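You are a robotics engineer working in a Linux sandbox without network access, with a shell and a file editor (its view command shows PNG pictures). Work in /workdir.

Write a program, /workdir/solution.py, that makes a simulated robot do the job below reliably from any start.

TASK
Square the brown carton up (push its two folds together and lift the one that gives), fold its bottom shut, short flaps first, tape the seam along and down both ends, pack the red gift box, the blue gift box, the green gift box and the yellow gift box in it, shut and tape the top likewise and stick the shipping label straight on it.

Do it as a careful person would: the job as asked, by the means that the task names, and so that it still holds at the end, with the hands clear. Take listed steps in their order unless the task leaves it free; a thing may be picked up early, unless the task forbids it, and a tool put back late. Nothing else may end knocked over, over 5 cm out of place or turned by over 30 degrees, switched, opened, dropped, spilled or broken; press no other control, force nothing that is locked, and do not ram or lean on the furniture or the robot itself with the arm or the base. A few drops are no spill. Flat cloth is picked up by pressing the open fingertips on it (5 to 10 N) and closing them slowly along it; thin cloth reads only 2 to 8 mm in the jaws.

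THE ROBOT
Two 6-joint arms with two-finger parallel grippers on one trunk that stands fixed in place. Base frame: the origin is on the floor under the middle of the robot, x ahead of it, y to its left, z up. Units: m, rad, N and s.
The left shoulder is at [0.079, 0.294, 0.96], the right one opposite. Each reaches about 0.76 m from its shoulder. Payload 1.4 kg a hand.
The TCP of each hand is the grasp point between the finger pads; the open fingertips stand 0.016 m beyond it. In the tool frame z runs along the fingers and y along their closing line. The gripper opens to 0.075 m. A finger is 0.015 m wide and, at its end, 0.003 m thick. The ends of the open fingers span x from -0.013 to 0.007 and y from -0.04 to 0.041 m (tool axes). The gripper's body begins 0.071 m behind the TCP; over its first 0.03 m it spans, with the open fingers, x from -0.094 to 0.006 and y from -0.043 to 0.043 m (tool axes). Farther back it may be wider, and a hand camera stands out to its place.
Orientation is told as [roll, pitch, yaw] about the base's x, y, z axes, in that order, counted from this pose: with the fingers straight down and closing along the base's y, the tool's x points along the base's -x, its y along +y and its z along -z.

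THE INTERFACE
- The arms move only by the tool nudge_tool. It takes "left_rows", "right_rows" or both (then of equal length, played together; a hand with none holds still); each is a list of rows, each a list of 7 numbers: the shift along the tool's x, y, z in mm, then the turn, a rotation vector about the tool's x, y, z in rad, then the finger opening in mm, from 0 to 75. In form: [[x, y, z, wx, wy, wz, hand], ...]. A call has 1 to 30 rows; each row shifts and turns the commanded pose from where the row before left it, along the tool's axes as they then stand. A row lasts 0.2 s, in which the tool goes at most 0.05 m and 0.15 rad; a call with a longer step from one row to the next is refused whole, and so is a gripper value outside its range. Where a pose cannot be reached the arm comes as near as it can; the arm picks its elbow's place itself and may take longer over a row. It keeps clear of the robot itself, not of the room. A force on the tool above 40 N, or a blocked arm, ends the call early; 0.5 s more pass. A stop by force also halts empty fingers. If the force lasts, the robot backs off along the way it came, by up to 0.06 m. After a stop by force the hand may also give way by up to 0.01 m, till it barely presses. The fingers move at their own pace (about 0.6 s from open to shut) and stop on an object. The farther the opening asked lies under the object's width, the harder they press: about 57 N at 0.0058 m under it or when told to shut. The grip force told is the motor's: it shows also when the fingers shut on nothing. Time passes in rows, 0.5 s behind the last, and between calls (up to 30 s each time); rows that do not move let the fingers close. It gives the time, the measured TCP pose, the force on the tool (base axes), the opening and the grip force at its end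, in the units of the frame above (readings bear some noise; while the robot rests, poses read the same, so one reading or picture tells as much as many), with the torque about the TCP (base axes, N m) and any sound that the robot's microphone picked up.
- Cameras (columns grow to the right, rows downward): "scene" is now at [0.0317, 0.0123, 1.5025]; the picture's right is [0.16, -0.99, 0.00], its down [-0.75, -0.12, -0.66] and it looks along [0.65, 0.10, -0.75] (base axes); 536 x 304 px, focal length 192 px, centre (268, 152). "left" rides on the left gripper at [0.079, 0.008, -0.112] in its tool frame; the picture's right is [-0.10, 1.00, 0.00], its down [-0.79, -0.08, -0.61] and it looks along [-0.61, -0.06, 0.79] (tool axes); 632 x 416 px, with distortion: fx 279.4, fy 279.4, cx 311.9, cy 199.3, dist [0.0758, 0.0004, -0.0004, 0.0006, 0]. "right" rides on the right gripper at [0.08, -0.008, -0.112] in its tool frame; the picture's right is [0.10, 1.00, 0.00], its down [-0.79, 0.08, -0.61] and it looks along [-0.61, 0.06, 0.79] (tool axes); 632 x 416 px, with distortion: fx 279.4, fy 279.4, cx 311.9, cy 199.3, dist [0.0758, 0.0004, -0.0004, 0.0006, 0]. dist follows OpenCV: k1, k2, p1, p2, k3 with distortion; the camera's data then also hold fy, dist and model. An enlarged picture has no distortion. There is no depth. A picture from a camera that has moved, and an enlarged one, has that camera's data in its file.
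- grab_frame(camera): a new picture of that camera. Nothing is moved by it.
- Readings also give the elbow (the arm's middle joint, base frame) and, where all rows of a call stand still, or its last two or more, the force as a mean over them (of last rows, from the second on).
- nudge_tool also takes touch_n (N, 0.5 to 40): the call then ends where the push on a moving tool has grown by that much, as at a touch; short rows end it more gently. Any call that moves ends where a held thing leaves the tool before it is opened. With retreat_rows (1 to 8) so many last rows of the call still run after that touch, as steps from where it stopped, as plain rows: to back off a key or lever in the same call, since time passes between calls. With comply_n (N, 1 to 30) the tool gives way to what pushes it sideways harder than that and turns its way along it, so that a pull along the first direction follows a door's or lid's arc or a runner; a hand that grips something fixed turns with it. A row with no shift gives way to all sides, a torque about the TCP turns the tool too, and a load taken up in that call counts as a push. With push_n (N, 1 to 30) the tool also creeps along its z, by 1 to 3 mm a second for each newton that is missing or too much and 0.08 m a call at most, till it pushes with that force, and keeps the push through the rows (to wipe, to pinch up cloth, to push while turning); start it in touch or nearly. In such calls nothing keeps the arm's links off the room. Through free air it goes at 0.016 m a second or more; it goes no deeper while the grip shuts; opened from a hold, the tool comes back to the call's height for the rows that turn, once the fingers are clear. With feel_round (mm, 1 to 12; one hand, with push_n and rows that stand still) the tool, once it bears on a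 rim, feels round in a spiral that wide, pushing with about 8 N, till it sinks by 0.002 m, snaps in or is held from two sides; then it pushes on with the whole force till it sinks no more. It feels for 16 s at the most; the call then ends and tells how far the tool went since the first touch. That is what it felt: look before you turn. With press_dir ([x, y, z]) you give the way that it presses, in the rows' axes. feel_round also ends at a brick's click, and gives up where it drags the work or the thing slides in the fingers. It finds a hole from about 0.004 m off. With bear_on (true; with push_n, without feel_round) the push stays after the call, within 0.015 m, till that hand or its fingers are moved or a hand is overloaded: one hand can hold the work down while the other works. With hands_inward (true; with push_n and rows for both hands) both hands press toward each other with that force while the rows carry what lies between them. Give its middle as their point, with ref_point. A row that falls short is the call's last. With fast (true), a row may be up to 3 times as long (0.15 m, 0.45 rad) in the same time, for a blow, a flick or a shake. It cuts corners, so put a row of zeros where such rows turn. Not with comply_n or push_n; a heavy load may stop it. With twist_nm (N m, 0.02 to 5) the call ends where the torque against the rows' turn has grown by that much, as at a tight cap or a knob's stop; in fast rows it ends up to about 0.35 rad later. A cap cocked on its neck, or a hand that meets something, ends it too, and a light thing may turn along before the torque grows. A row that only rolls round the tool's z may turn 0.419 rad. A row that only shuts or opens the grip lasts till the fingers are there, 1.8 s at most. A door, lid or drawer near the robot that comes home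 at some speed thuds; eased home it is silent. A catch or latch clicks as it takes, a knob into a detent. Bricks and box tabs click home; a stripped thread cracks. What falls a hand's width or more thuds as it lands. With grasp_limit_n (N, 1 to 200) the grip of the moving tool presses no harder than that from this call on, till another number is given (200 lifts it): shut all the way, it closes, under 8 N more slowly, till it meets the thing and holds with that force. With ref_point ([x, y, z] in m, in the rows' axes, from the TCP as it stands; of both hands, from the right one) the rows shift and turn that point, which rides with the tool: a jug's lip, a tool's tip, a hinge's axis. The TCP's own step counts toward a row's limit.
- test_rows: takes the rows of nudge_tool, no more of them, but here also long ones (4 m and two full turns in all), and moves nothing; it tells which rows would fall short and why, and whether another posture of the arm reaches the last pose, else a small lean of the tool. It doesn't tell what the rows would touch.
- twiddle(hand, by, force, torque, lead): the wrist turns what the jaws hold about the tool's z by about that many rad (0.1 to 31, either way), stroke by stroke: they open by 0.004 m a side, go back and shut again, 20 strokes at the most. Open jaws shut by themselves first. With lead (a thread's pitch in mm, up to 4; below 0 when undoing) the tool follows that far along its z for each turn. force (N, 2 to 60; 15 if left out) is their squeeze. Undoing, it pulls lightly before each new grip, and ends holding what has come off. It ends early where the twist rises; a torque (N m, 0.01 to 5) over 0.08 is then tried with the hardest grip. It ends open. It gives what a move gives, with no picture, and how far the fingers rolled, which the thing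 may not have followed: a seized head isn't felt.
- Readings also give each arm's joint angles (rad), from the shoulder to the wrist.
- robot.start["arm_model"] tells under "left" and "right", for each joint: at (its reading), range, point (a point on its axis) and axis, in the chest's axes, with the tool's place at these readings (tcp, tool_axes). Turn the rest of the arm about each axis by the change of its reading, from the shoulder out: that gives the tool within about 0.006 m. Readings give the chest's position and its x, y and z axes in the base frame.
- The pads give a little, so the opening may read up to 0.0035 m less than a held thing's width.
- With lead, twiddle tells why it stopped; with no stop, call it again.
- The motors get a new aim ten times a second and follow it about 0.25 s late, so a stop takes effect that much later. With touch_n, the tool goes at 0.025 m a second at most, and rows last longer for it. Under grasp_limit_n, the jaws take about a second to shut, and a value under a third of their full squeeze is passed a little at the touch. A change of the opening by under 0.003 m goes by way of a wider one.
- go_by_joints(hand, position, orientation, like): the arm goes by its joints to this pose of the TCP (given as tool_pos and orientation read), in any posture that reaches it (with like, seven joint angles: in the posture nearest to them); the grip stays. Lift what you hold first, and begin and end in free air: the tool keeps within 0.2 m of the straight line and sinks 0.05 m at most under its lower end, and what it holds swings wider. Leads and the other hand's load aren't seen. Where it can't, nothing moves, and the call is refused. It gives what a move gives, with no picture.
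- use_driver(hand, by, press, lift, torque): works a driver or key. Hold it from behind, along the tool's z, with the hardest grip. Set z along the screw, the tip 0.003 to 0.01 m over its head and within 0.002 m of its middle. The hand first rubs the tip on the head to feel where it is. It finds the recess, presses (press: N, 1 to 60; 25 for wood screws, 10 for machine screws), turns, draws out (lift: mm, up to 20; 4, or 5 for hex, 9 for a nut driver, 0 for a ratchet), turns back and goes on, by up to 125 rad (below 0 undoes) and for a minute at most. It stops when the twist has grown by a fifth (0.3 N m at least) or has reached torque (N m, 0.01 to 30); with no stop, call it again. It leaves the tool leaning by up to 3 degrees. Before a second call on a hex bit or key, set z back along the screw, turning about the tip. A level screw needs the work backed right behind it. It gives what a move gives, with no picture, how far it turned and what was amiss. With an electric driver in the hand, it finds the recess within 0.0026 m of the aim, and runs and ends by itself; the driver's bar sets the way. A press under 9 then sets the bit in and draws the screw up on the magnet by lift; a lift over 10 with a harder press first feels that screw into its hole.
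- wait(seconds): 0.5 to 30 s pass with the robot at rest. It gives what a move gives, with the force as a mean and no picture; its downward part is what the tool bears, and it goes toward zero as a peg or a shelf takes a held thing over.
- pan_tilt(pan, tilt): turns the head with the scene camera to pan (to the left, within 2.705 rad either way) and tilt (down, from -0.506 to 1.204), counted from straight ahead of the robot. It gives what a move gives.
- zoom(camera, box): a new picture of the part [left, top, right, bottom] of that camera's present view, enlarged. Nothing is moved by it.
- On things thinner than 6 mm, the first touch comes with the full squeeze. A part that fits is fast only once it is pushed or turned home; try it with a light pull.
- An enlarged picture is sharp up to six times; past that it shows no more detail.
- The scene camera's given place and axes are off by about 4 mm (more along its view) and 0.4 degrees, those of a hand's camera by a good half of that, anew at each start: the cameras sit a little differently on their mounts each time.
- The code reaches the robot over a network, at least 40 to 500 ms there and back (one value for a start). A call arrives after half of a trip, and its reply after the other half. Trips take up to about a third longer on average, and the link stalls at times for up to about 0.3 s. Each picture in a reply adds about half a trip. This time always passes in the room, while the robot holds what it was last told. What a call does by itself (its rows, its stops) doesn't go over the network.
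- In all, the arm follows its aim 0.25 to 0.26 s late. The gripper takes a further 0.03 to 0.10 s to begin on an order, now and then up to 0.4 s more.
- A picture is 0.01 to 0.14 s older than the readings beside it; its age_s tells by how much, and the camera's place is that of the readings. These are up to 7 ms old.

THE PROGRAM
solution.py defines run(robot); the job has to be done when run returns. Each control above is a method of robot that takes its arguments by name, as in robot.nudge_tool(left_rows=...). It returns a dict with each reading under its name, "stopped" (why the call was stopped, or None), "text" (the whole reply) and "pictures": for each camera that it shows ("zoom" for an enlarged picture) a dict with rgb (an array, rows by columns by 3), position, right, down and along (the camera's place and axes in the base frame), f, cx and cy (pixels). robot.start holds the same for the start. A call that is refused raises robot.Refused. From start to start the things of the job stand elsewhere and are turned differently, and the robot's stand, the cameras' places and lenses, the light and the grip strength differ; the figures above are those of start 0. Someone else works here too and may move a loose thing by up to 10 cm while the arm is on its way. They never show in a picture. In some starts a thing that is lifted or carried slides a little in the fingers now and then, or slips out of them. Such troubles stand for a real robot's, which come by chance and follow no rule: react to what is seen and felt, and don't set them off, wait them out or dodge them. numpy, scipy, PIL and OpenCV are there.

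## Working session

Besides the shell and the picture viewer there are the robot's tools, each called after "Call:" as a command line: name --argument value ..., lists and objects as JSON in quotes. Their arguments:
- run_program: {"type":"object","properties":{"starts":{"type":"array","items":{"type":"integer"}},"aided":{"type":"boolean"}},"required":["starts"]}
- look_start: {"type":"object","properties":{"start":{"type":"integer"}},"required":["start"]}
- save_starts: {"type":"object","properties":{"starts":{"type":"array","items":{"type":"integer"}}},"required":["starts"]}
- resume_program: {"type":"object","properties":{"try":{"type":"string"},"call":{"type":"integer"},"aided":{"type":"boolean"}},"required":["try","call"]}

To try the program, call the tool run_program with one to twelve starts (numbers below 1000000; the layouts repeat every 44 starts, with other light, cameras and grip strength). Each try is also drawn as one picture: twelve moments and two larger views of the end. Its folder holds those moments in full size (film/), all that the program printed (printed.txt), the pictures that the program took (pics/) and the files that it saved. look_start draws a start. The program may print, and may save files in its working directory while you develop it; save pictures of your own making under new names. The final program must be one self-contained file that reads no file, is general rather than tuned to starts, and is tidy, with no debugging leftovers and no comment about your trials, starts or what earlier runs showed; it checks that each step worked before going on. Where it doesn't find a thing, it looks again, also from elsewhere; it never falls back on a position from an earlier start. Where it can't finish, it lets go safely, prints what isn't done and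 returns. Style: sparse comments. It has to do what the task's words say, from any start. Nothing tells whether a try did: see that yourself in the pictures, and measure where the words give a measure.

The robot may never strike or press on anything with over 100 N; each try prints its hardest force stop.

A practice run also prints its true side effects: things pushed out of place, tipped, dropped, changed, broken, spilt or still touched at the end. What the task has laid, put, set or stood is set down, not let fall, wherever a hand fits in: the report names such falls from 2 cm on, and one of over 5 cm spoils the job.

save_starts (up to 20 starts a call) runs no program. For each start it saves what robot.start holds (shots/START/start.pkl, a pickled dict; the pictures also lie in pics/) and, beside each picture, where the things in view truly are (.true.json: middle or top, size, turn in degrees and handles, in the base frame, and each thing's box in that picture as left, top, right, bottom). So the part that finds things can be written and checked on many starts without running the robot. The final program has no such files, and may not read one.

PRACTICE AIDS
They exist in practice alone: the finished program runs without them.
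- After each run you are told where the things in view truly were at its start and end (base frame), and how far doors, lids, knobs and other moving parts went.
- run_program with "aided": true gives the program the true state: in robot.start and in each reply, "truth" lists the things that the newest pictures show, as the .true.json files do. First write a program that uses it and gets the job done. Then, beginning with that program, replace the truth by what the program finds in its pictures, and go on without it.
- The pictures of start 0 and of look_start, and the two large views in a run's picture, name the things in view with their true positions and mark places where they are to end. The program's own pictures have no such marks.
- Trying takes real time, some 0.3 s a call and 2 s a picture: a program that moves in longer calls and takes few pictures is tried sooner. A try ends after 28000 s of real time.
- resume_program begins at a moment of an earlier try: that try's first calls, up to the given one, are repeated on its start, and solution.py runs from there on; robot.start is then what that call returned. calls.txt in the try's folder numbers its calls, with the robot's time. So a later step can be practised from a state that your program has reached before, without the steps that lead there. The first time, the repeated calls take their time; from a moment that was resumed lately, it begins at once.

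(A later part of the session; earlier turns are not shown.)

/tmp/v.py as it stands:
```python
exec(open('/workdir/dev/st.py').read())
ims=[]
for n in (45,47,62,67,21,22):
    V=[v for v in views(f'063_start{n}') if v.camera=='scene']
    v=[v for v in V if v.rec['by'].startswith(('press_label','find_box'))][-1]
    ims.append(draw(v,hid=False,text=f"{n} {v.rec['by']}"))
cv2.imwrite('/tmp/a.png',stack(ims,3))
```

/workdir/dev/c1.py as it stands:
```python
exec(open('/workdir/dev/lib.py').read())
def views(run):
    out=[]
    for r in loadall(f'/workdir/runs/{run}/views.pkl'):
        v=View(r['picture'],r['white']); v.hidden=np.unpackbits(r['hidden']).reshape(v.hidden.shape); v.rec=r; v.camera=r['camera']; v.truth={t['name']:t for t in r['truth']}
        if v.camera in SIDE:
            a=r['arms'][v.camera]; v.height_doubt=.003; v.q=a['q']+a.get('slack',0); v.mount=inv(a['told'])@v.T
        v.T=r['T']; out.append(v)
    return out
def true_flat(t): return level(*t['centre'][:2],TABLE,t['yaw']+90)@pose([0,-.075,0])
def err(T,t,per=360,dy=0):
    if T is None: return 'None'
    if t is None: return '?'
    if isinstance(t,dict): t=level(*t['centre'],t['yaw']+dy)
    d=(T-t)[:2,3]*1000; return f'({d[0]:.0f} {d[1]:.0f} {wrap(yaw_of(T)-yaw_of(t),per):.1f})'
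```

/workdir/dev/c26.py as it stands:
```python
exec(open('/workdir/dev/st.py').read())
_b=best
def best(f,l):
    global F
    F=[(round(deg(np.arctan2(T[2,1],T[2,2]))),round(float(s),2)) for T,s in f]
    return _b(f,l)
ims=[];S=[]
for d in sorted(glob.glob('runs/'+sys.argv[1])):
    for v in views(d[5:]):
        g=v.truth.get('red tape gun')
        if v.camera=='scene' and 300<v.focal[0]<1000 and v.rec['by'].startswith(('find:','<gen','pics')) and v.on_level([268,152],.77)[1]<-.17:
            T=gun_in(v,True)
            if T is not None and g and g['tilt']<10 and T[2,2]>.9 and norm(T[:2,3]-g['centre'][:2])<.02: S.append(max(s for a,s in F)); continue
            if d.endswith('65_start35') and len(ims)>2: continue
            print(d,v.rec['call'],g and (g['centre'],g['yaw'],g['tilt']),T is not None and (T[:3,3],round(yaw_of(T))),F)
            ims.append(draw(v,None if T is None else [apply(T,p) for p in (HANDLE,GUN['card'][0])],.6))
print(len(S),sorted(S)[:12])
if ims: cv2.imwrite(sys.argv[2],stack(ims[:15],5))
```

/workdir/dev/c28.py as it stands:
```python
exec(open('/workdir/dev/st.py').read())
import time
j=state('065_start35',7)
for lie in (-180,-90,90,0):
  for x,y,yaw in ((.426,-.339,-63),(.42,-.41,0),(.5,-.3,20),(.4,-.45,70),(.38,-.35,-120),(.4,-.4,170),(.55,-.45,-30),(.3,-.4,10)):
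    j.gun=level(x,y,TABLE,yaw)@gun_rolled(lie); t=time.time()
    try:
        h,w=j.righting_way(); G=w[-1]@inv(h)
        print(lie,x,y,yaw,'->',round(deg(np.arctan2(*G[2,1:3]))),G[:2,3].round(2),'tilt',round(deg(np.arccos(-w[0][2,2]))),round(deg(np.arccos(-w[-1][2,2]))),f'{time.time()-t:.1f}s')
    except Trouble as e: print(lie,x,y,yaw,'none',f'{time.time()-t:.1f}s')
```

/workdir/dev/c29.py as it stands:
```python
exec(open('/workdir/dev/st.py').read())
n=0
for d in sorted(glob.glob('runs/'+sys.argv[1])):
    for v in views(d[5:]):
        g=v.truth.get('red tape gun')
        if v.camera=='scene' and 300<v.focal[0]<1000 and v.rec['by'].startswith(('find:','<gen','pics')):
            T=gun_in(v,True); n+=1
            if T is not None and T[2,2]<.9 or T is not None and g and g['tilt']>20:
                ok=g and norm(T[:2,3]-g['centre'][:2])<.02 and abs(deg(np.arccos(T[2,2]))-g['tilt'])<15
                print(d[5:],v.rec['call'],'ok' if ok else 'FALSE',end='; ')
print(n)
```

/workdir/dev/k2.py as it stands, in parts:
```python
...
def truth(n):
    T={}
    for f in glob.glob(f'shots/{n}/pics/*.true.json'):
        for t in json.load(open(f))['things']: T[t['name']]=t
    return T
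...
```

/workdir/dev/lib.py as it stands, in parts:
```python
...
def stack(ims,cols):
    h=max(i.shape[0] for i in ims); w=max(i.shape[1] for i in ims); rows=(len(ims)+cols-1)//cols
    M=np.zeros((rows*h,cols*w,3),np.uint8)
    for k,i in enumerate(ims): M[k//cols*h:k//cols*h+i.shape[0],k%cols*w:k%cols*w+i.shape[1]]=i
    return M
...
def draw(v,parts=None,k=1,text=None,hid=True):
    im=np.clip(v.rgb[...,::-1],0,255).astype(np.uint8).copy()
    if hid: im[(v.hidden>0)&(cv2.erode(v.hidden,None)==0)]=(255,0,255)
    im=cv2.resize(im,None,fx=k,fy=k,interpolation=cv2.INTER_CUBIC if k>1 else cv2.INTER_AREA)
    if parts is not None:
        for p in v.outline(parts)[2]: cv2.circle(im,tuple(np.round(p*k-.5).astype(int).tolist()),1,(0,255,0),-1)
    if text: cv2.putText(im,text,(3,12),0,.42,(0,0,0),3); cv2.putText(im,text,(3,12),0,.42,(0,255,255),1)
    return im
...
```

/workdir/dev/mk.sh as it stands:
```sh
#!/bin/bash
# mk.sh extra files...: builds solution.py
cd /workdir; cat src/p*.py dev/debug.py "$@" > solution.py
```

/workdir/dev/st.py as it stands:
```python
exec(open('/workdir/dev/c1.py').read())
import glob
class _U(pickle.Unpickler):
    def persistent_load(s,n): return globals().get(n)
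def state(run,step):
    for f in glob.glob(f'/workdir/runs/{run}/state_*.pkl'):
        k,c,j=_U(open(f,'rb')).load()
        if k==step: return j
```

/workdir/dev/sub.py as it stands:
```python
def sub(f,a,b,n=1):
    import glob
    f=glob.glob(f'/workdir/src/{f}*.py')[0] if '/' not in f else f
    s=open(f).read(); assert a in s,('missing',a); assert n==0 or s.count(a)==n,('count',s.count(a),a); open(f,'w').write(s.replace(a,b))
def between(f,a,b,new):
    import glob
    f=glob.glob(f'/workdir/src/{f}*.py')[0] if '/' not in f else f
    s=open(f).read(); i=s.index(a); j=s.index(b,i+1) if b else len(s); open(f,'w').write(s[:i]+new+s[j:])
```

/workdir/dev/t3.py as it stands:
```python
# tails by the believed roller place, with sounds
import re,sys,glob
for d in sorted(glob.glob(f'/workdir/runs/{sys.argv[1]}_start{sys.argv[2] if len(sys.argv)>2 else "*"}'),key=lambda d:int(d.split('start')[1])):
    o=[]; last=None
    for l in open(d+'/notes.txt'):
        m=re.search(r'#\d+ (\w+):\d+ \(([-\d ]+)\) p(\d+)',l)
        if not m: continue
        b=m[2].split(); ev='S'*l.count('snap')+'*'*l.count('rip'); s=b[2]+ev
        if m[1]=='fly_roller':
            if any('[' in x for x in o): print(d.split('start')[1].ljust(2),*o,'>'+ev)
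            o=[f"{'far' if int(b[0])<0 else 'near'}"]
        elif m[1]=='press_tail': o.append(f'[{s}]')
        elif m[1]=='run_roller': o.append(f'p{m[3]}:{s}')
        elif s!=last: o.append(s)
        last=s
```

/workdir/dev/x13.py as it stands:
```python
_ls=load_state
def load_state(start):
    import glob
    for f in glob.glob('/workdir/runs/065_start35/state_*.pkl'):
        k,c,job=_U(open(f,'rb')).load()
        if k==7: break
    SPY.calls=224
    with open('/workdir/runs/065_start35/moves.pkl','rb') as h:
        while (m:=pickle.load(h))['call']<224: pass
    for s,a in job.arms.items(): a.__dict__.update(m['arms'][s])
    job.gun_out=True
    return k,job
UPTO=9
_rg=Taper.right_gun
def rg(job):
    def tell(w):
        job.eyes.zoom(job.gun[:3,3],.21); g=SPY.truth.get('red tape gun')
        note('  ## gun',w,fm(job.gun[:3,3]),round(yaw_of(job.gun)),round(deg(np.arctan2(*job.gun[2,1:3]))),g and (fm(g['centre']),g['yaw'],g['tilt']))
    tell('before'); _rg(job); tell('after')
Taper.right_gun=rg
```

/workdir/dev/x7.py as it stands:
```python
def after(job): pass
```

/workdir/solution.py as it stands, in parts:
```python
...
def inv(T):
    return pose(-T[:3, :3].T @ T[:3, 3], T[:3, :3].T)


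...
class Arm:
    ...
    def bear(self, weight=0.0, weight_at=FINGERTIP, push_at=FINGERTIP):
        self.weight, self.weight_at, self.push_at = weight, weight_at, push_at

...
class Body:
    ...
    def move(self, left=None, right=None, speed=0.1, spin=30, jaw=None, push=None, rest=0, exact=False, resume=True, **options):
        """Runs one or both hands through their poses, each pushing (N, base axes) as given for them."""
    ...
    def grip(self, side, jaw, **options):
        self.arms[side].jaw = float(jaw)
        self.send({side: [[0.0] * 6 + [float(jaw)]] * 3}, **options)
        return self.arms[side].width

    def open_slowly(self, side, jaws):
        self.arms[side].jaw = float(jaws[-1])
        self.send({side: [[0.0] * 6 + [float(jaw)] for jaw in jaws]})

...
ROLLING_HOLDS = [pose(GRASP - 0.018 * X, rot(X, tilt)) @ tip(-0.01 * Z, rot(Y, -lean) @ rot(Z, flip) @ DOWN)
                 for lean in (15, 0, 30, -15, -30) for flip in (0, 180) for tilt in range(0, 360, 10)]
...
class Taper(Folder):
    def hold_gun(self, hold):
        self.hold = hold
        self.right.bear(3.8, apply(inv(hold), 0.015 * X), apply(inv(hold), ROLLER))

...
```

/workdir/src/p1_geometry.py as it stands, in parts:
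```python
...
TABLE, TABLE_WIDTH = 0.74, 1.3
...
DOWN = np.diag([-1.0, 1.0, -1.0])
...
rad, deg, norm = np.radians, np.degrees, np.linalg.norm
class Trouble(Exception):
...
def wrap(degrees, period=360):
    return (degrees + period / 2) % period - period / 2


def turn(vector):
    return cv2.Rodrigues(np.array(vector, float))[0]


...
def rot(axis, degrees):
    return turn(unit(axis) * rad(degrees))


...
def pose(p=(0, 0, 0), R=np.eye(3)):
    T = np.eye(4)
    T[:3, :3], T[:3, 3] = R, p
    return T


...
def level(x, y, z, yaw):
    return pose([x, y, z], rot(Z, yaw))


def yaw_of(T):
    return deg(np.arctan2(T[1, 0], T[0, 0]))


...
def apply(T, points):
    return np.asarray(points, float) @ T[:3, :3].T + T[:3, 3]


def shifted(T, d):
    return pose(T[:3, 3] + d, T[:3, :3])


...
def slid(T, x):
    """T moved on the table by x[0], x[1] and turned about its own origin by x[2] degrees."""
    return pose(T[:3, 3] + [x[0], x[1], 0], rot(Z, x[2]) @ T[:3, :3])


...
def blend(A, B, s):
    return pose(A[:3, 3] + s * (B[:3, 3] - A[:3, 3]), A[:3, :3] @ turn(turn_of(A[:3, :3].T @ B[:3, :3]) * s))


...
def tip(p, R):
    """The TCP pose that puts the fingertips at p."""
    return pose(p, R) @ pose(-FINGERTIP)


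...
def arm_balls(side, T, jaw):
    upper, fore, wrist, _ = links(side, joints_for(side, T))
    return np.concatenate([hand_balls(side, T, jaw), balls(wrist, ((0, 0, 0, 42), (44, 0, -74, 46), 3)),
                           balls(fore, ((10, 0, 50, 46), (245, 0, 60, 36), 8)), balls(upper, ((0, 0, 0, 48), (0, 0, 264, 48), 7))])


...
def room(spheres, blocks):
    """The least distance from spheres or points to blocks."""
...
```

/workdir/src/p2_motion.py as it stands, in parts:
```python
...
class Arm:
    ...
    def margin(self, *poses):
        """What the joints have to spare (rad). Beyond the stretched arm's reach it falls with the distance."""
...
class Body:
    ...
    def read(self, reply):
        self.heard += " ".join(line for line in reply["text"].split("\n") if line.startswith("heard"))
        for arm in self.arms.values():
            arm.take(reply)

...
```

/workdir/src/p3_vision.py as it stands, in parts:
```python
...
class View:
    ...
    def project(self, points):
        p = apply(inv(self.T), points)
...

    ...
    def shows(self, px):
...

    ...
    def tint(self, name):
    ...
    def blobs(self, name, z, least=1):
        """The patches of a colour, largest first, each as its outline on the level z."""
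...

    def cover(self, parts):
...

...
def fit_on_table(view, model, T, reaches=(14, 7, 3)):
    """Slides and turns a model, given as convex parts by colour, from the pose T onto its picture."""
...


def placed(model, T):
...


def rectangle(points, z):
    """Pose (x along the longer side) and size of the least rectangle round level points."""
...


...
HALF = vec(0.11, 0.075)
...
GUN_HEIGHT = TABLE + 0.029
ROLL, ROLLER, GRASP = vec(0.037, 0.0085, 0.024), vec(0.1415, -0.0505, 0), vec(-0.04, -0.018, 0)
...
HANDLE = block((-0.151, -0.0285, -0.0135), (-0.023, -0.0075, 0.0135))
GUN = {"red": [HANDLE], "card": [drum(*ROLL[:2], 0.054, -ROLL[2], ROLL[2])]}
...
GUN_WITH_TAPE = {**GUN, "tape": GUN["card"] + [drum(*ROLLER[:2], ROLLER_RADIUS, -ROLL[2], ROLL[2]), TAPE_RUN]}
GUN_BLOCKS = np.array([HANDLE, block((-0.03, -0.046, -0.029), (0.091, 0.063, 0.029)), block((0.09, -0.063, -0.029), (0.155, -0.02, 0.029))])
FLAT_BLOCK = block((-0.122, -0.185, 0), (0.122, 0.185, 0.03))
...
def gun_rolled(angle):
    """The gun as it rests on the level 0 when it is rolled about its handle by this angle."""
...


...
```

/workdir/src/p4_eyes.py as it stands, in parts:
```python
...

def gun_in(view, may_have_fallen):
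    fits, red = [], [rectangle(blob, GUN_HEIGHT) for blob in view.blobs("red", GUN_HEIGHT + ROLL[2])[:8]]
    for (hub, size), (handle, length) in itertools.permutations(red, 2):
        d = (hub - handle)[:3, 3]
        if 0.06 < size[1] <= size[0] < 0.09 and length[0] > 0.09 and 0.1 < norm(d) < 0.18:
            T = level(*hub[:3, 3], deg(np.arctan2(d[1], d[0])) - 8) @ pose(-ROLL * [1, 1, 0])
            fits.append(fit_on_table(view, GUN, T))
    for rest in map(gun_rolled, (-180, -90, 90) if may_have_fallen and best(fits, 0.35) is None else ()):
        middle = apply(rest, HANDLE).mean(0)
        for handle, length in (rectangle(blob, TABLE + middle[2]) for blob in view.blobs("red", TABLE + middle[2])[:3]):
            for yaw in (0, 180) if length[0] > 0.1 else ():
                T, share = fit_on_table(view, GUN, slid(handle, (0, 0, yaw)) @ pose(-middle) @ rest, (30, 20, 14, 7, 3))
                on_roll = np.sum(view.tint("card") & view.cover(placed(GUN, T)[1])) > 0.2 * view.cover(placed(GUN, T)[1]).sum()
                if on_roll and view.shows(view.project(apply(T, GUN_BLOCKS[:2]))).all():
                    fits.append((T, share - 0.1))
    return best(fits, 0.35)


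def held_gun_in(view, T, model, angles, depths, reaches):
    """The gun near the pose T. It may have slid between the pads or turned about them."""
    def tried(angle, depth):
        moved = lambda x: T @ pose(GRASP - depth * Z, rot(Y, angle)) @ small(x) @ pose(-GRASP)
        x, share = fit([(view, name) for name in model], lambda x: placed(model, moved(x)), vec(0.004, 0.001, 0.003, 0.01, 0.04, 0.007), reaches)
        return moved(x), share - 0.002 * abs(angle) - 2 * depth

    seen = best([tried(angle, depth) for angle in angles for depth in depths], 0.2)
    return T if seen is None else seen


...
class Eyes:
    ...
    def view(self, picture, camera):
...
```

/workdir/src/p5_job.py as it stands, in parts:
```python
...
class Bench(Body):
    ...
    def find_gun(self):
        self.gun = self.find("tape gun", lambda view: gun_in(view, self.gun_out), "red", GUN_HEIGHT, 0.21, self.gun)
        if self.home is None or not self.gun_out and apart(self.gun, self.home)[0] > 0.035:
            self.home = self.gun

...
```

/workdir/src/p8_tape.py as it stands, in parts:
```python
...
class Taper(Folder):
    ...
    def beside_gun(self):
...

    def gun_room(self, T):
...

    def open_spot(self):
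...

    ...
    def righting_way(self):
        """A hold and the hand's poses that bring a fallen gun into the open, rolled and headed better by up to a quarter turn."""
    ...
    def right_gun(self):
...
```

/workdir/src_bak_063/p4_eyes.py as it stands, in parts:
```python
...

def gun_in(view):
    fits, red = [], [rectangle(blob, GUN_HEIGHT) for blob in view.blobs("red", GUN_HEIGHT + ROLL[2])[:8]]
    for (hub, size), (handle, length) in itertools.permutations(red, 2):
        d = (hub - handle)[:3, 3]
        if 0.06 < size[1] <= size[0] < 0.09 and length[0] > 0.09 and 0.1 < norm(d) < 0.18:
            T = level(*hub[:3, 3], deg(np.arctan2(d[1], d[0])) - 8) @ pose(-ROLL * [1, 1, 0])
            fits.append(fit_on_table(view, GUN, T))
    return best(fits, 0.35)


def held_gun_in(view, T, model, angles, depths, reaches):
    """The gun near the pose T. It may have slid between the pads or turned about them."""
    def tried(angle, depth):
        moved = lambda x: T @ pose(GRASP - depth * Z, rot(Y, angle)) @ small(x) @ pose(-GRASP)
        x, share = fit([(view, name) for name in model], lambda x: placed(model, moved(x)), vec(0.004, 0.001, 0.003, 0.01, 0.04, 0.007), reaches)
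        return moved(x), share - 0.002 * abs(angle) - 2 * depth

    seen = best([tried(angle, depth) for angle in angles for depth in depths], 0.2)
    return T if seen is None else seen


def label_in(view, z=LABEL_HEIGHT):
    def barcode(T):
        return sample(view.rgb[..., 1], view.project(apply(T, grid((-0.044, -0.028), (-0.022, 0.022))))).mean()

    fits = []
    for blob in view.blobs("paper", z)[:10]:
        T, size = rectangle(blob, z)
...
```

```bash
cd /workdir && cat > /tmp/e.py <<'E'
exec(open('/workdir/dev/sub.py').read())
between('p8_','ROLLING_HOLDS =','END = HALF','''ROLLING_HOLDS = [pose(GRASP - 0.02 * X, rot(X, face)) @ tip(-0.012 * Z, rot(Y, -lean) @ rot(Z, flip) @ DOWN)
                 for flip in (0, 180) for lean in (20, 10, 0, -10) for face in (0, 90, 180, 270)]
''')
between('p8_','''    def righting_way(self):''','''    def right_gun(self):''','''    def righting_way(self):
        """A hold and the hand's poses that bring a fallen gun into the open, rolled and headed better by up to a quarter turn."""
        lie, yaw = wrap(deg(np.arctan2(*self.gun[2, 1:3])) + 45) - 45, yaw_of(self.gun)
        here, (x, y), others = level(*self.gun[:2, 3], TABLE, yaw), self.open_spot()[:2, 3], self.beside_gun()

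        def free(hand):
            spheres = arm_balls("right", hand, 38)
            return min(spheres @ [0, 0, 1, -1]) > TABLE and self.right.margin(hand) > 0.03 and room(spheres, others) > 0.015

        for most, aside, heading in itertools.product((85, 80, 75, 0) if lie < -135 else (75, 70, 60, 50, 0), (0.04, 0, 0.1), (-30, -42)):
            there = level(x, y - aside, TABLE, np.clip(heading, yaw - 90, yaw + 90))
            way = [blend(here, there, s) @ gun_rolled(lie - s * np.clip(lie, -most, most)) for s in np.linspace(0, 1, 7)]
            way = [self.gun, *(shifted(T, 0.025 * Z) for T in way), way[-1]]
            for hold in ROLLING_HOLDS if self.gun_room(way[-1]) > 0 else ():
                if (self.gun @ hold)[2, 2] < -0.5 and all(free(T @ hold) for T in way):
                    return hold, [T @ hold for T in way]
        raise Trouble("the tape gun lies where the hand cannot take it")

''')
E
python3 /tmp/e.py; python3 dev/c28.py | awk '{printf "%s | ", $0} NR%2==0{print ""}'; sed -i 's/^UPTO=9/UPTO=9; TRIES=1/' dev/x13.py; bash dev/mk.sh dev/x7.py dev/x13.py
```

```text
-180 0.426 -0.339 -63 -> -95 [ 0.44 -0.39] tilt 10 82 0.4s | -180 0.42 -0.41 0 -> -95 [ 0.44 -0.39] tilt 10 82 0.4s | 
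-180 0.5 -0.3 20 -> -95 [ 0.44 -0.39] tilt 10 82 0.4s | -180 0.4 -0.45 70 -> -100 [ 0.44 -0.35] tilt 10 84 0.8s | 
-180 0.38 -0.35 -120 -> -95 [ 0.44 -0.39] tilt 10 82 0.4s | -180 0.4 -0.4 170 -> -180 [ 0.44 -0.39] tilt 10 10 0.7s | 
-180 0.55 -0.45 -30 -> -100 [ 0.44 -0.39] tilt 10 84 0.5s | -180 0.3 -0.4 10 none 0.6s | 
-90 0.426 -0.339 -63 -> -15 [ 0.44 -0.39] tilt 41 79 0.3s | -90 0.42 -0.41 0 -> -15 [ 0.44 -0.39] tilt 41 79 0.3s | 
-90 0.5 -0.3 20 -> -15 [ 0.44 -0.39] tilt 41 79 0.3s | -90 0.4 -0.45 70 -> -15 [ 0.44 -0.39] tilt 31 77 0.3s | 
-90 0.38 -0.35 -120 none 1.2s | -90 0.4 -0.4 170 -> -90 [ 0.44 -0.39] tilt 11 11 0.8s | 
-90 0.55 -0.45 -30 -> -15 [ 0.44 -0.39] tilt 41 79 0.3s | -90 0.3 -0.4 10 none 0.9s | 
90 0.426 -0.339 -63 -> 30 [ 0.44 -0.39] tilt 27 64 1.1s | 90 0.42 -0.41 0 -> 30 [ 0.44 -0.39] tilt 27 64 0.8s | 
90 0.5 -0.3 20 -> 30 [ 0.44 -0.39] tilt 27 64 0.8s | 90 0.4 -0.45 70 -> 30 [ 0.44 -0.39] tilt 27 64 1.0s | 
90 0.38 -0.35 -120 -> 30 [ 0.44 -0.39] tilt 27 64 0.9s | 90 0.4 -0.4 170 -> 20 [ 0.44 -0.45] tilt 3 69 0.6s | 
90 0.55 -0.45 -30 -> 30 [ 0.44 -0.39] tilt 27 64 0.7s | 90 0.3 -0.4 10 none 0.8s | 
0 0.426 -0.339 -63 -> 0 [ 0.44 -0.39] tilt 20 20 0.3s | 0 0.42 -0.41 0 -> 0 [ 0.44 -0.39] tilt 20 20 0.3s | 
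0 0.5 -0.3 20 -> 0 [ 0.44 -0.39] tilt 20 20 0.3s | 0 0.4 -0.45 70 -> 0 [ 0.44 -0.39] tilt 20 20 0.3s | 
0 0.38 -0.35 -120 -> 0 [ 0.44 -0.39] tilt 0 0 0.3s | 0 0.4 -0.4 170 -> 0 [ 0.44 -0.39] tilt 10 10 0.3s | 
0 0.55 -0.45 -30 -> 0 [ 0.44 -0.39] tilt 20 20 0.3s | 0 0.3 -0.4 10 -> 0 [ 0.44 -0.39] tilt 10 10 0.3s | 
```

Call:
resume_program --try "065_start35" --call 224 --aided true

```text
start 35: the program ran to its end; ended at 691 s after 110 calls; force stops 0; side effects: none; picture: runs/067_start35/film.png
truly, at the start (base frame, m): brown carton middle [0.421, 0.143, 0.742], turned -66.0 degrees; red gift box middle [0.371, 0.348, 0.756], turned -81.0 degrees; brown carton inside top [0.385, 0.127, 0.818], turned -66.0 degrees; blue gift box middle [0.349, 0.538, 0.756], turned 120.0 degrees; green gift box middle [0.628, 0.299, 0.756], turned 117.0 degrees; yellow gift box middle [0.476, 0.515, 0.756], turned -149.0 degrees; shipping label middle [0.686, -0.191, 0.815], turned -117.0 degrees; brown carton front bottom flap middle [0.345, 0.109, 0.742], turned to 0.0 degrees (shut 90.0, open 0.0); brown carton left bottom flap middle [0.334, 0.142, 0.748], turned to 0.0 degrees (shut 90.0, open 0.0); brown carton back bottom flap middle [0.405, -0.028, 0.751], turned to 0.0 degrees (shut 90.0, open 0.0); brown carton left wall middle [0.407, 0.175, 0.748], turned to 2.0 degrees (shut 90.0, open 0.0); brown carton back wall middle [0.482, 0.006, 0.751], turned to 178.0 degrees (shut 90.0, open 0.0); brown carton left top flap middle [0.48, 0.207, 0.748], turned to 0.0 degrees (shut 90.0, open 0.0); brown carton front top flap middle [0.498, 0.177, 0.742], turned to 0.0 degrees (shut 90.0, open 0.0); brown carton back top flap middle [0.559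, 0.04, 0.751], turned to 0.0 degrees (shut 90.0, open 0.0); red tape gun middle [0.438, -0.276, 0.769], turned 5.0 degrees
truly, at the end (base frame, m): brown carton middle [0.365, 0.075, 0.861], turned -167.0 degrees; red gift box middle [0.371, 0.348, 0.756], turned -81.0 degrees; brown carton inside top [0.383, 0.0, 0.901], turned -167.0 degrees; blue gift box middle [0.349, 0.538, 0.756], turned 120.0 degrees; green gift box middle [0.538, 0.43, 0.756], turned 29.0 degrees; yellow gift box middle [0.476, 0.515, 0.756], turned -149.0 degrees; shipping label middle [0.686, -0.191, 0.815], turned -117.0 degrees; brown carton back bottom flap middle [0.391, -0.046, 0.93], turned to 53.1 degrees (shut 90.0, open 0.0); brown carton front bottom flap middle [0.372, 0.045, 0.931], turned to 51.8 degrees (shut 90.0, open 0.0); brown carton back wall middle [0.398, -0.075, 0.861], turned to 91.0 degrees (shut 90.0, open 0.0); red tape gun middle [0.419, -0.458, 0.767], turned -12.0 degrees; brown carton right bottom flap middle [0.31, -0.018, 0.905], turned to 87.9 degrees (shut 90.0, open 0.0)
truly, parts that move: brown carton front bottom flap turns from 90 (shut) to 0 (open) degrees: 0 at the start, 0 to 88.5 on the way, 51.8 at the end; brown carton left bottom flap turns from 90 (shut) to 0 (open) degrees: 0 at the start, 0 to 0 on the way, 0 at the end; brown carton back bottom flap turns from 90 (shut) to 0 (open) degrees: 0 at the start, 0 to 90.3 on the way, 53.1 at the end; brown carton left wall turns from 90 (shut) to 0 (open) degrees: 2 at the start, 2 to 2 on the way, 2 at the end; brown carton back wall turns from 90 (shut) to 0 (open) degrees: 178 at the start, 91 to 178 on the way, 91 at the end; brown carton left top flap turns from 90 (shut) to 0 (open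) degrees: 0 at the start, 0 to 0 on the way, 0 at the end; brown carton front top flap turns from 90 (shut) to 0 (open) degrees: 0 at the start, 0 to 0.8 on the way, 0.8 at the end; brown carton back top flap turns from 90 (shut) to 0 (open) degrees: 0 at the start, 0 to 0 on the way, 0 at the end
Could not tape the bottom: the tape gun does not come up.
GAVE UP at 7
```

```bash
cd /workdir && head -48 runs/067_start35/notes.txt | sed 's/ B(.*\]//' | cut -c1-150
```

```text
== 7 tape the bottom @224 459s
   found tape gun (428 -340 768) -62
  ## gun before (428 -340 768) -62 -180 ('(426 -339 767)', -63.0, 176)
 #227 right_gun:1623 r(415 -285 794) e(-3 -1 -6) F(0 -0 0) w60
 #228 right_gun:1624 r(415 -285 797) e(-3 -1 -3) F(-1 -1 0) w60
 #229 right_gun:1624 r(420 -285 799) e(1 -1 -1) F(2 0 -0) w60
 #230 right_gun:1625 r(409 -280 777) e(-7 -1 22) F(-0 -0 12) w60
 #231 right_gun:1626 r(409 -279 776) e(-6 -0 21) F(-0 0 11) w22
 #232 right_gun:1628 r(535 -466 903) e(7 -3 -10) F(-1 2 -3) w22
 #233 right_gun:1629 r(531 -466 894) e(3 -3 6) F(-1 0 -1) w22
 #234 right_gun:1631 r(408 -340 787) e(5 -1 2) F(0 0 -0) w22
 #235 right_gun:1633 r(404 -337 785) e(1 1 1) F(0 -1 -1) w50
 #236 right_gun:1634 r(387 -370 798) e(4 -3 -1) F(1 3 2) w50
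  ## gun after (440 -390 790) -42 -95 ('(468 -370 789)', -39.0, 90)
 #238 park:961 r(345 -358 1164) e(-0 2 -1) F(-0 -2 3) w50
   found tape gun (476 -376 787) -38
  ## gun before (476 -376 787) -38 90 ('(468 -370 789)', -39.0, 90)
 #241 right_gun:1623 r(414 -331 788) e(-5 0 -2) F(-1 1 -0) w60
 #242 right_gun:1624 r(420 -332 791) e(1 0 0) F(0 -0 -0) w60
 #243 right_gun:1625 r(430 -340 754) e(-2 2 4) F(-0 0 2) w60
 #244 right_gun:1626 r(430 -340 754) e(-2 1 4) F(-0 1 0) w34
 #245 right_gun:1628 r(544 -498 790) e(1 1 -6) F(-3 -2 -3) w33
 #246 right_gun:1629 r(548 -499 790) e(6 0 19) F(-5 -0 3) w33
 #247 right_gun:1631 r(379 -389 777) e(3 -5 14) F(-0 2 3) w33
 #248 right_gun:1633 r(378 -384 769) e(1 -0 6) F(0 2 3) w50
 #249 right_gun:1634 r(383 -351 783) e(3 1 -5) F(1 -2 -3) w51
  ## gun after (440 -390 784) -30 30 ('(449 -397 776)', -36.0, 173)
 #251 park:961 r(345 -360 1163) e(-0 0 -2) F(1 -0 2) w50
   found tape gun (441 -404 768) -29
  ## gun before (441 -404 768) -29 -180 ('(438 -401 767)', -28.0, 176)
 #254 right_gun:1623 r(402 -363 799) e(0 -1 -1) F(-1 -0 -0) w60
 #255 right_gun:1625 r(394 -363 782) e(-3 -4 26) F(2 -1 13) w60
 #256 right_gun:1626 r(395 -359 779) e(-1 -0 24) F(0 0 10) w0
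 #257 right_gun:1633 r(395 -354 781) e(-2 5 26) F(1 -0 -0) w50
 #258 right_gun:1634 r(405 -358 799) e(2 4 -1) F(0 1 -2) w50
  ## gun after (441 -404 768) -29 -180 ('(433 -411 767)', -22.0, 176)
 #260 park:961 r(343 -358 1165) e(-2 2 0) F(0 0 2) w50
   found tape gun (437 -413 768) -23
  ## gun before (437 -413 768) -23 -180 ('(433 -411 767)', -22.0, 176)
 #263 right_gun:1623 r(392 -374 798) e(-2 2 -3) F(-1 0 -0) w60
 #264 right_gun:1624 r(392 -374 798) e(-2 2 -3) F(-2 1 -1) w60
 #265 right_gun:1624 r(400 -376 801) e(6 -0 1) F(0 -1 0) w60
 #266 right_gun:1625 r(387 -377 782) e(-2 -4 27) F(2 0 12) w60
 #267 right_gun:1626 r(385 -377 781) e(-4 -3 26) F(2 -1 10) w0
 #268 right_gun:1633 r(388 -366 781) e(0 7 26) F(1 2 10) w50
 #269 right_gun:1634 r(398 -372 799) e(4 4 -1) F(0 -0 -2) w50
  ## gun after (437 -413 768) -23 -180 ('(432 -413 767)', -19.0, 176)
 #271 park:961 r(344 -358 1165) e(-1 2 0) F(0 1 3) w50
```

```bash
cd /workdir && cat > dev/c27.py <<'E'
exec(open('/workdir/dev/st.py').read())
_b=best
def best(f,l):
    global F
    F=list(f); return _b(F,l)
ims=[]
for v in views(sys.argv[1]):
    g=v.truth.get('red tape gun')
    if v.camera=='scene' and v.focal[0]>300 and g and 60<g['tilt']<120 and len(ims)<2:
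        gun_in(v,True)
        for T,s in F:
            ims.append(draw(v,[apply(T,p) for p in (HANDLE,GUN['card'][0])],1.4)); print(v.rec['call'],round(deg(np.arctan2(*T[2,1:3]))),round(s,2),T[:3,3],g['centre'],g['handles'])
cv2.imwrite('/tmp/a.png',stack(ims,2))
E
rm -f /tmp/a.png; python3 dev/c27.py 067_start35
```

```text
237 -90 0.51 [ 0.4728 -0.3722  0.7884] [0.468, -0.37, 0.789] [[0.395, -0.311, 0.772]]
237 90 0.49 [ 0.476  -0.376   0.7867] [0.468, -0.37, 0.789] [[0.395, -0.311, 0.772]]
```

View /tmp/a.png

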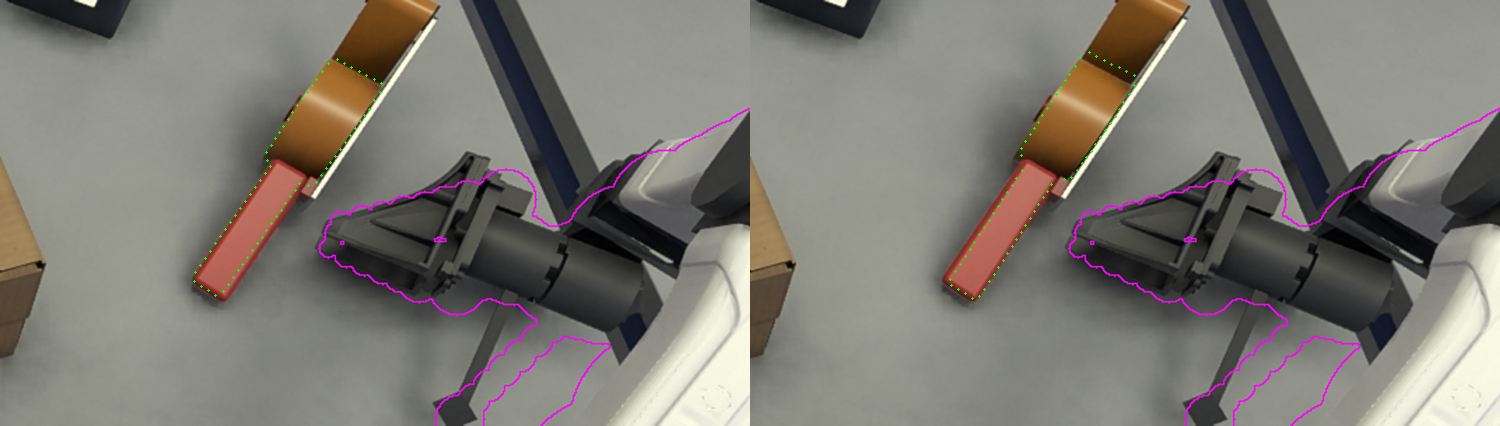

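```bash
cd /workdir && cat > /tmp/e.py <<'E'
exec(open('/workdir/dev/sub.py').read())
between('p4','''def gun_in(view, may_have_fallen):''','''def held_gun_in''','''def gun_in(view):
    fits, red = [], [rectangle(blob, GUN_HEIGHT) for blob in view.blobs("red", GUN_HEIGHT + ROLL[2])[:8]]
    for (hub, size), (handle, length) in itertools.permutations(red, 2):
        d = (hub - handle)[:3, 3]
        if 0.06 < size[1] <= size[0] < 0.09 and length[0] > 0.09 and 0.1 < norm(d) < 0.18:
            T = level(*hub[:3, 3], deg(np.arctan2(d[1], d[0])) - 8) @ pose(-ROLL * [1, 1, 0])
            fits.append(fit_on_table(view, GUN, T))
    return best(fits, 0.35)


def any_gun_in(view):
    """The gun upright, else as it may have fallen: on its back or on one of its sides."""
    if (T := gun_in(view)) is not None:
        return T
    fits = []
    for angle, model in ((-180, GUN), (-90, GUN_ON_SIDE), (90, GUN_ON_SIDE)):
        middle = apply(gun_rolled(angle), HANDLE).mean(0)
        for handle, length in (rectangle(blob, TABLE + middle[2]) for blob in view.blobs("red", TABLE + middle[2])[:3]):
            for yaw in (0, 180) if length[0] > 0.1 else ():
                T, share = fit_on_table(view, model, slid(handle, (0, 0, yaw)) @ pose(-middle) @ gun_rolled(angle), (30, 20, 14, 7, 3))
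                roll = view.cover(placed(GUN, T)[1])
                if np.sum(view.tint("card") & roll) > 0.2 * roll.sum() and view.shows(view.project(apply(T, GUN_BLOCKS[:2]))).all():
                    fits.append((T, share))
    return best(fits, 0.42)


''')
sub('p3','GUN_BLOCKS = ','''GUN_ON_SIDE = {"red": [HANDLE * [1, 1, 1.22]], "card": GUN_WITH_TAPE["tape"]}
GUN_BLOCKS = ''')
sub('p5','lambda view: gun_in(view, self.gun_out), "red", GUN_HEIGHT, 0.21','any_gun_in if self.gun_out else gun_in, "red", GUN_HEIGHT, 0.21')
sub('p8_','pose(GRASP - 0.02 * X, rot(X, face))','pose(GRASP - (0.04 if face == 180 else 0.02) * X, rot(X, face))')
E
python3 /tmp/e.py; sed -i 's/gun_in(v,True)/any_gun_in(v)/' dev/c27.py dev/c29.py dev/c26.py; grep -n "gun_in" dev/*.py | grep -v "held_gun\|any_gun" | cut -c1-120 | head; sed -i "s/and g and 60<g\['tilt'\]<120 and len(ims)<2/and 236<v.rec['call']<241/; s/,g\['centre'\],g\['handles'\]//" dev/c27.py; python3 dev/c27.py 067_start35;  timeout 500 python3 dev/c29.py '065_start3[138]' | cut -c1-600; bash dev/mk.sh dev/x7.py dev/x13.py
```

```text
dev/c6.py:6:    print(n,err(F,T),'|',*[err(gift_in(V[5+k],c),t.get(c+' gift box'),180,90) for k,c in enumerate(COLOURS)]
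dev/c6.py:8:    print('    hand',*[c[0]+err(gift_in(v,c),t.get(c+' gift box'),180,90) for v,c in zip(H,cs)],'leaf',t.get
237 -90 0.91 [ 0.4709 -0.3715  0.7884]
237 90 0.76 [ 0.4763 -0.3755  0.7867]
239 -180 0.22 [ 0.4811 -0.4044  0.7676]
239 -90 0.91 [ 0.4709 -0.3715  0.7884]
239 90 0.78 [ 0.4764 -0.3757  0.7867]
240 -180 0.2 [ 0.4793 -0.4031  0.7676]
240 -90 0.84 [ 0.4709 -0.3709  0.7884]
240 90 0.79 [ 0.4758 -0.3751  0.7867]
39
```

Call:
resume_program --try "065_start35" --call 224 --aided true

```text
start 35: the program ran to its end; ended at 691 s after 112 calls; force stops 0; side effects: none; picture: runs/068_start35/film.png
truly, at the start (base frame, m): brown carton middle [0.421, 0.143, 0.742], turned -66.0 degrees; red gift box middle [0.371, 0.348, 0.756], turned -81.0 degrees; brown carton inside top [0.385, 0.127, 0.818], turned -66.0 degrees; blue gift box middle [0.349, 0.538, 0.756], turned 120.0 degrees; green gift box middle [0.628, 0.299, 0.756], turned 117.0 degrees; yellow gift box middle [0.476, 0.515, 0.756], turned -149.0 degrees; shipping label middle [0.686, -0.191, 0.815], turned -117.0 degrees; brown carton front bottom flap middle [0.345, 0.109, 0.742], turned to 0.0 degrees (shut 90.0, open 0.0); brown carton left bottom flap middle [0.334, 0.142, 0.748], turned to 0.0 degrees (shut 90.0, open 0.0); brown carton back bottom flap middle [0.405, -0.028, 0.751], turned to 0.0 degrees (shut 90.0, open 0.0); brown carton left wall middle [0.407, 0.175, 0.748], turned to 2.0 degrees (shut 90.0, open 0.0); brown carton back wall middle [0.482, 0.006, 0.751], turned to 178.0 degrees (shut 90.0, open 0.0); brown carton left top flap middle [0.48, 0.207, 0.748], turned to 0.0 degrees (shut 90.0, open 0.0); brown carton front top flap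 middle [0.498, 0.177, 0.742], turned to 0.0 degrees (shut 90.0, open 0.0); brown carton back top flap middle [0.559, 0.04, 0.751], turned to 0.0 degrees (shut 90.0, open 0.0); red tape gun middle [0.438, -0.276, 0.769], turned 5.0 degrees
truly, at the end (base frame, m): brown carton middle [0.368, 0.067, 0.861], turned -162.0 degrees; red gift box middle [0.371, 0.348, 0.756], turned -81.0 degrees; brown carton inside top [0.391, -0.006, 0.901], turned -162.0 degrees; blue gift box middle [0.349, 0.538, 0.756], turned 120.0 degrees; green gift box middle [0.538, 0.43, 0.756], turned 29.0 degrees; yellow gift box middle [0.476, 0.515, 0.756], turned -149.0 degrees; shipping label middle [0.686, -0.191, 0.815], turned -117.0 degrees; brown carton back bottom flap middle [0.4, -0.044, 0.907], turned to 90.1 degrees (shut 90.0, open 0.0); brown carton right bottom flap middle [0.32, -0.03, 0.903], turned to 90.0 degrees (shut 90.0, open 0.0); brown carton back wall middle [0.412, -0.08, 0.861], turned to 91.1 degrees (shut 90.0, open 0.0); brown carton front bottom flap middle [0.379, 0.031, 0.907], turned to 90.3 degrees (shut 90.0, open 0.0); brown carton right wall middle [0.283, -0.041, 0.861], turned to 88.9 degrees (shut 90.0, open 0.0)
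truly, parts that move: brown carton front bottom flap turns from 90 (shut) to 0 (open) degrees: 0 at the start, 0 to 90.3 on the way, 90.3 at the end; brown carton left bottom flap turns from 90 (shut) to 0 (open) degrees: 0 at the start, 0 to 90 on the way, 90 at the end; brown carton back bottom flap turns from 90 (shut) to 0 (open) degrees: 0 at the start, 0 to 90.3 on the way, 90.1 at the end; brown carton left wall turns from 90 (shut) to 0 (open) degrees: 2 at the start, 2 to 2 on the way, 2 at the end; brown carton back wall turns from 90 (shut) to 0 (open) degrees: 178 at the start, 91.1 to 178 on the way, 91.1 at the end; brown carton left top flap turns from 90 (shut) to 0 (open) degrees: 0 at the start, 0 to 0 on the way, 0 at the end; brown carton front top flap turns from 90 (shut) to 0 (open) degrees: 0 at the start, -2.5 to 0.9 on the way, 0.3 at the end; brown carton back top flap turns from 90 (shut) to 0 (open) degrees: 0 at the start, 0 to 3.8 on the way, 0.9 at the end
```

```bash
cd /workdir && head -42 runs/068_start35/notes.txt | sed 's/ B(.*\]//' | cut -c1-150; python3 dev/t3.py 065 | cut -c1-200
```

```text
== 7 tape the bottom @224 459s
   found tape gun (428 -340 768) -62
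  ## gun before (428 -340 768) -62 -180 ('(426 -339 767)', -63.0, 176)
 #227 right_gun:1632 r(404 -268 794) e(-4 -1 -6) F(0 -0 0) w60
 #228 right_gun:1633 r(405 -267 796) e(-3 -1 -4) F(0 -1 0) w60
 #229 right_gun:1633 r(409 -268 798) e(1 -1 -2) F(2 0 -1) w60
 #230 right_gun:1634 r(400 -262 763) e(-6 -1 7) F(-1 1 4) w60
 #231 right_gun:1635 r(401 -262 762) e(-4 -1 7) F(-0 1 2) w22
 #232 right_gun:1637 r(533 -467 906) e(5 -4 -7) F(-1 3 -4) w22
 #233 right_gun:1638 r(528 -465 887) e(0 -1 -1) F(-2 2 -2) w22
 #234 right_gun:1640 r(390 -326 777) e(1 -1 -0) F(1 -1 1) w22
 #235 right_gun:1642 r(391 -326 782) e(2 0 4) F(-0 -1 3) w49
 #236 right_gun:1643 r(372 -357 790) e(3 -3 -2) F(-0 2 2) w50
  ## gun after (440 -390 790) -42 -95 ('(452 -386 789)', -48.0, 90)
 #238 park:970 r(344 -360 1162) e(-1 -0 -2) F(1 -2 1) w50
   found tape gun (456 -387 788) -47
  ## gun before (456 -387 788) -47 -90 ('(452 -386 789)', -48.0, 90)
 #241 right_gun:1632 r(394 -329 806) e(-6 -1 -3) F(-1 0 -0) w60
 #242 right_gun:1633 r(399 -329 809) e(-1 -1 -0) F(-0 -0 -0) w60
 #243 right_gun:1634 r(415 -344 772) e(-1 1 -0) F(-0 -0 -0) w60
 #244 right_gun:1635 r(415 -344 772) e(-1 0 -0) F(-0 0 -0) w34
 #245 right_gun:1637 r(537 -506 829) e(2 -5 -10) F(-0 -0 -2) w34
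 #246 right_gun:1638 r(536 -502 813) e(1 -1 -1) F(-1 -0 -1) w34
 #247 right_gun:1640 r(386 -366 773) e(0 -0 2) F(1 -1 0) w34
 #248 right_gun:1642 r(385 -364 779) e(-1 2 8) F(-1 -1 6) w50
 #249 right_gun:1643 r(362 -391 784) e(4 -5 -4) F(2 1 -4) w50
  ## gun after (440 -390 779) -30 -15 ('(434 -403 774)', -19.0, 5)
 #251 park:970 r(346 -360 1163) e(1 -0 -2) F(0 -1 2) w50
   found tape gun (436 -410 769) -25
 #253 take_gun:1655 r(394 -411 834) e(1 -2 5) F(0 1 1) w60
 #255 take_gun:1662 r(392 -414 794) e(-2 -0 -2) F(1 -0 -1) w60
 #256 take_gun:1663 r(389 -414 748) e(-4 0 -3) F(-1 1 -0) w60
 #257 take_gun:1664 r(393 -414 750) e(-0 1 -1) F(-1 1 -0) w60
 #258 take_gun:1665 r(393 -414 750) e(-0 0 -1) F(-2 1 -0) w22
 #259 take_gun:1669 r(547 -520 869) e(3 0 -2) F(-0 -1 -5) w22
 #261 tape_seam:1880 r(533 33 945) e(-3 -3 -9) F(-2 0 -5) w22
   hold (-40 -18 -18) 22
 #265 fly_roller:1789 (-143 -2 -9) p76 d(0 0) T(-144 -1 -1)
 #266 bear_down:1792 l(389 -7 914) e(2 3 -3) F(-0 1 12) w75
 #267 press_tail:1808 (-119 0 -25) p77 d(0 0) T(-125 0 -22) rip
 #269 inch:1801 (-121 0 -25) p77 d(0 0) T(-125 0 -22)
 #270 inch:1801 (-121 0 -25) p77 d(0 0) T(-125 0 -22)
31 far [-22*] -23 -25 -29 -32 -37 -40* -36* -28 -25 -15* -7 >
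31 near [-16*] [-22] -23 -25 -26 -30 -32 -36 -38* p42:-36* p46:-35 p50:-34S >
31 far [-14*] -13 -23* -26 -28 -38 -41* -41 -34* -27 -19 -10* >
31 near [-13*] [-17] -19* -21 -24 -27 -30 -32 -36 -38* p42:-36* p45:-34 p49:-34S >
33 far [-17*] -22* -26 -29 -35 -38 -42* -38* -29 -24 -18 -10* >
33 near [-19] [-23*] -23 -25 -28 -31 -34 -36 -40 -43* p41:-39* p46:-41* p50:-40S >
33 far [-20*] -35* -20 -14* -6 >*
33 near [-19*] [-22] -25* -28 -31 -35 -38 -40 -43* p43:-45 p46:-44 p50:-43S >
36 far [-24*] -24 -27 -30 -34 -36 -37* -38 -28* -22 -15* -14 2 >
36 near [-17*] [-20] -23 -25* -25 -28 -30 -34 -37 -40 -43 -48* p42:-49 p46:-49 p50:-48S >
36 far [-24*] -30 -33 -36* -32* -25 -19 -16 -5* >
36 near [-22] [-26*] -27 -30 -32 -35 -37 -41 -44* p42:-45 p46:-44 p50:-45S >
38 far [-24*] -24 -26 -27 -32 -34 -38 -43* -39* -30 -25 -20* -10 >
38 near [-17*] [-23] -25 -29 -31 -34 -38* p42:-34* p46:-34 p50:-33S >
38 far [-17*] -18 -20 -19 -21 -26* -31 -30 -44* -46 -42 -33* -28 -21 -15* >
38 near [-13*] [-17] -20* -20 -24 -26 -30 -32 -35 -38* p42:-34* p46:-33 p50:-33S >
44 far [-21*] -30 -33 -37 -39* -35* -30 -23 -15* -8 >
44 near [-25*] [-26] -25 -27 -29 -32 -34 -38* p42:-38 p46:-37 p50:-36S >
44 far [-20*] -24* -35 -37 -39 -40 -43* -41* -36 -30 -22* -14 >
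44 near [-17*] [-21*] -22 -24 -27 -31 -34 -37 -39 -42* p42:-42 p46:-42 p49:-40S >
45 far [-28*] -28 -30 -31 -33 -35 -39* -39 -31* -29 -19 -10* >
45 near [-25*] [-25] -27 -28 -31 -33* p42:-34 p46:-33 p50:-32S >
45 far [-32*] -31 -30 -33 -34 -38* -38 -30* -28 -19 -10* >
45 near [-17] [-20*] -22 -25 -27 -30 -33 -36 -38* p45:-38* p46:-38 p50:-37S >
47 far [-16*] -25* -25 -30 -32 -35 -39 -41* -39* -31 -24 -17* -7 >
47 near [-19*] [-23] -24 -25 -27 -29 -34 -36* p42:-34* p46:-33 p50:-32S >
47 far [-19*] -23* -27 -32 -31 -36 -45* -43 -36* -30 -23 -15* >
47 near [-16] [-20] -23 -26 -29 -32 -35 -38 -39* -43 -46S* >
62 far [-23*] -25 -29 -32 -33 -35 -38* -30 -25 -21 -8* >
62 near [-15*] [-19] -21* -22 -24 -25 -29 -32 -34 -37 -41* p42:-36* p46:-38 p51:-37S >
62 far [-18*] -16 -25* -27 -31 -37 -38 -41* -40 -39 -26* -18* -12 >
62 near [-12*] [-19] -18 -22* -24 -27 -29 -33 -36 -39 -43 -45 -50 p43:-50S* >
68 far [-24*] -31* -23 -22 -9* >
68 near [-14*] [-19] -20* -23 -24 -28 -31 -33 -36 -39 -43* p42:-43 p46:-42 p50:-40S >
68 far [-20*] -21* -25 -26 -27 -31 -34 -36 -39* -43 -36* -28 -22 -16* -8 >
68 near [-16*] [-20] -23 -25* -27 -30 -33 -36 -39 -41 -44 -46* p43:-46 p47:-44S >
```

```bash
cd /workdir && cat > /tmp/e.py <<'E'
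exec(open('/workdir/dev/sub.py').read())
between('p8_','''        if self.grip("right", 0) > 15:
            self.hold_gun(hold)''','''        self.open_slowly("right", (26, 30, 34''','''        if self.grip("right", 0) > 15:
            self.hold_gun(hold)
            self.gun, self.gun_out = way[-1] @ inv(hold), True
            with contextlib.suppress(Trouble):
                self.move(right=way[1:-1], speed=0.05, spin=20)
                self.move(right=way[-1], speed=0.02)
            self.right.bear()
            self.move(right=self.right.goal, exact=True)
''')
E
python3 /tmp/e.py; cat src/p*.py > solution.py; python3 -c "import ast;ast.parse(open('solution.py').read())"; python3 -m pyflakes solution.py 2>&1 | head -3; rm -rf src_bak_069; cp -r src src_bak_069; rm -f /tmp/a.png; timeout 500 python3 dev/v.py 065 2>&1 | tail -3
```

```text
python3.13: No module named pyflakes
/workdir/runs/065_start35 TypeError("'NoneType' object is not subscriptable")
```

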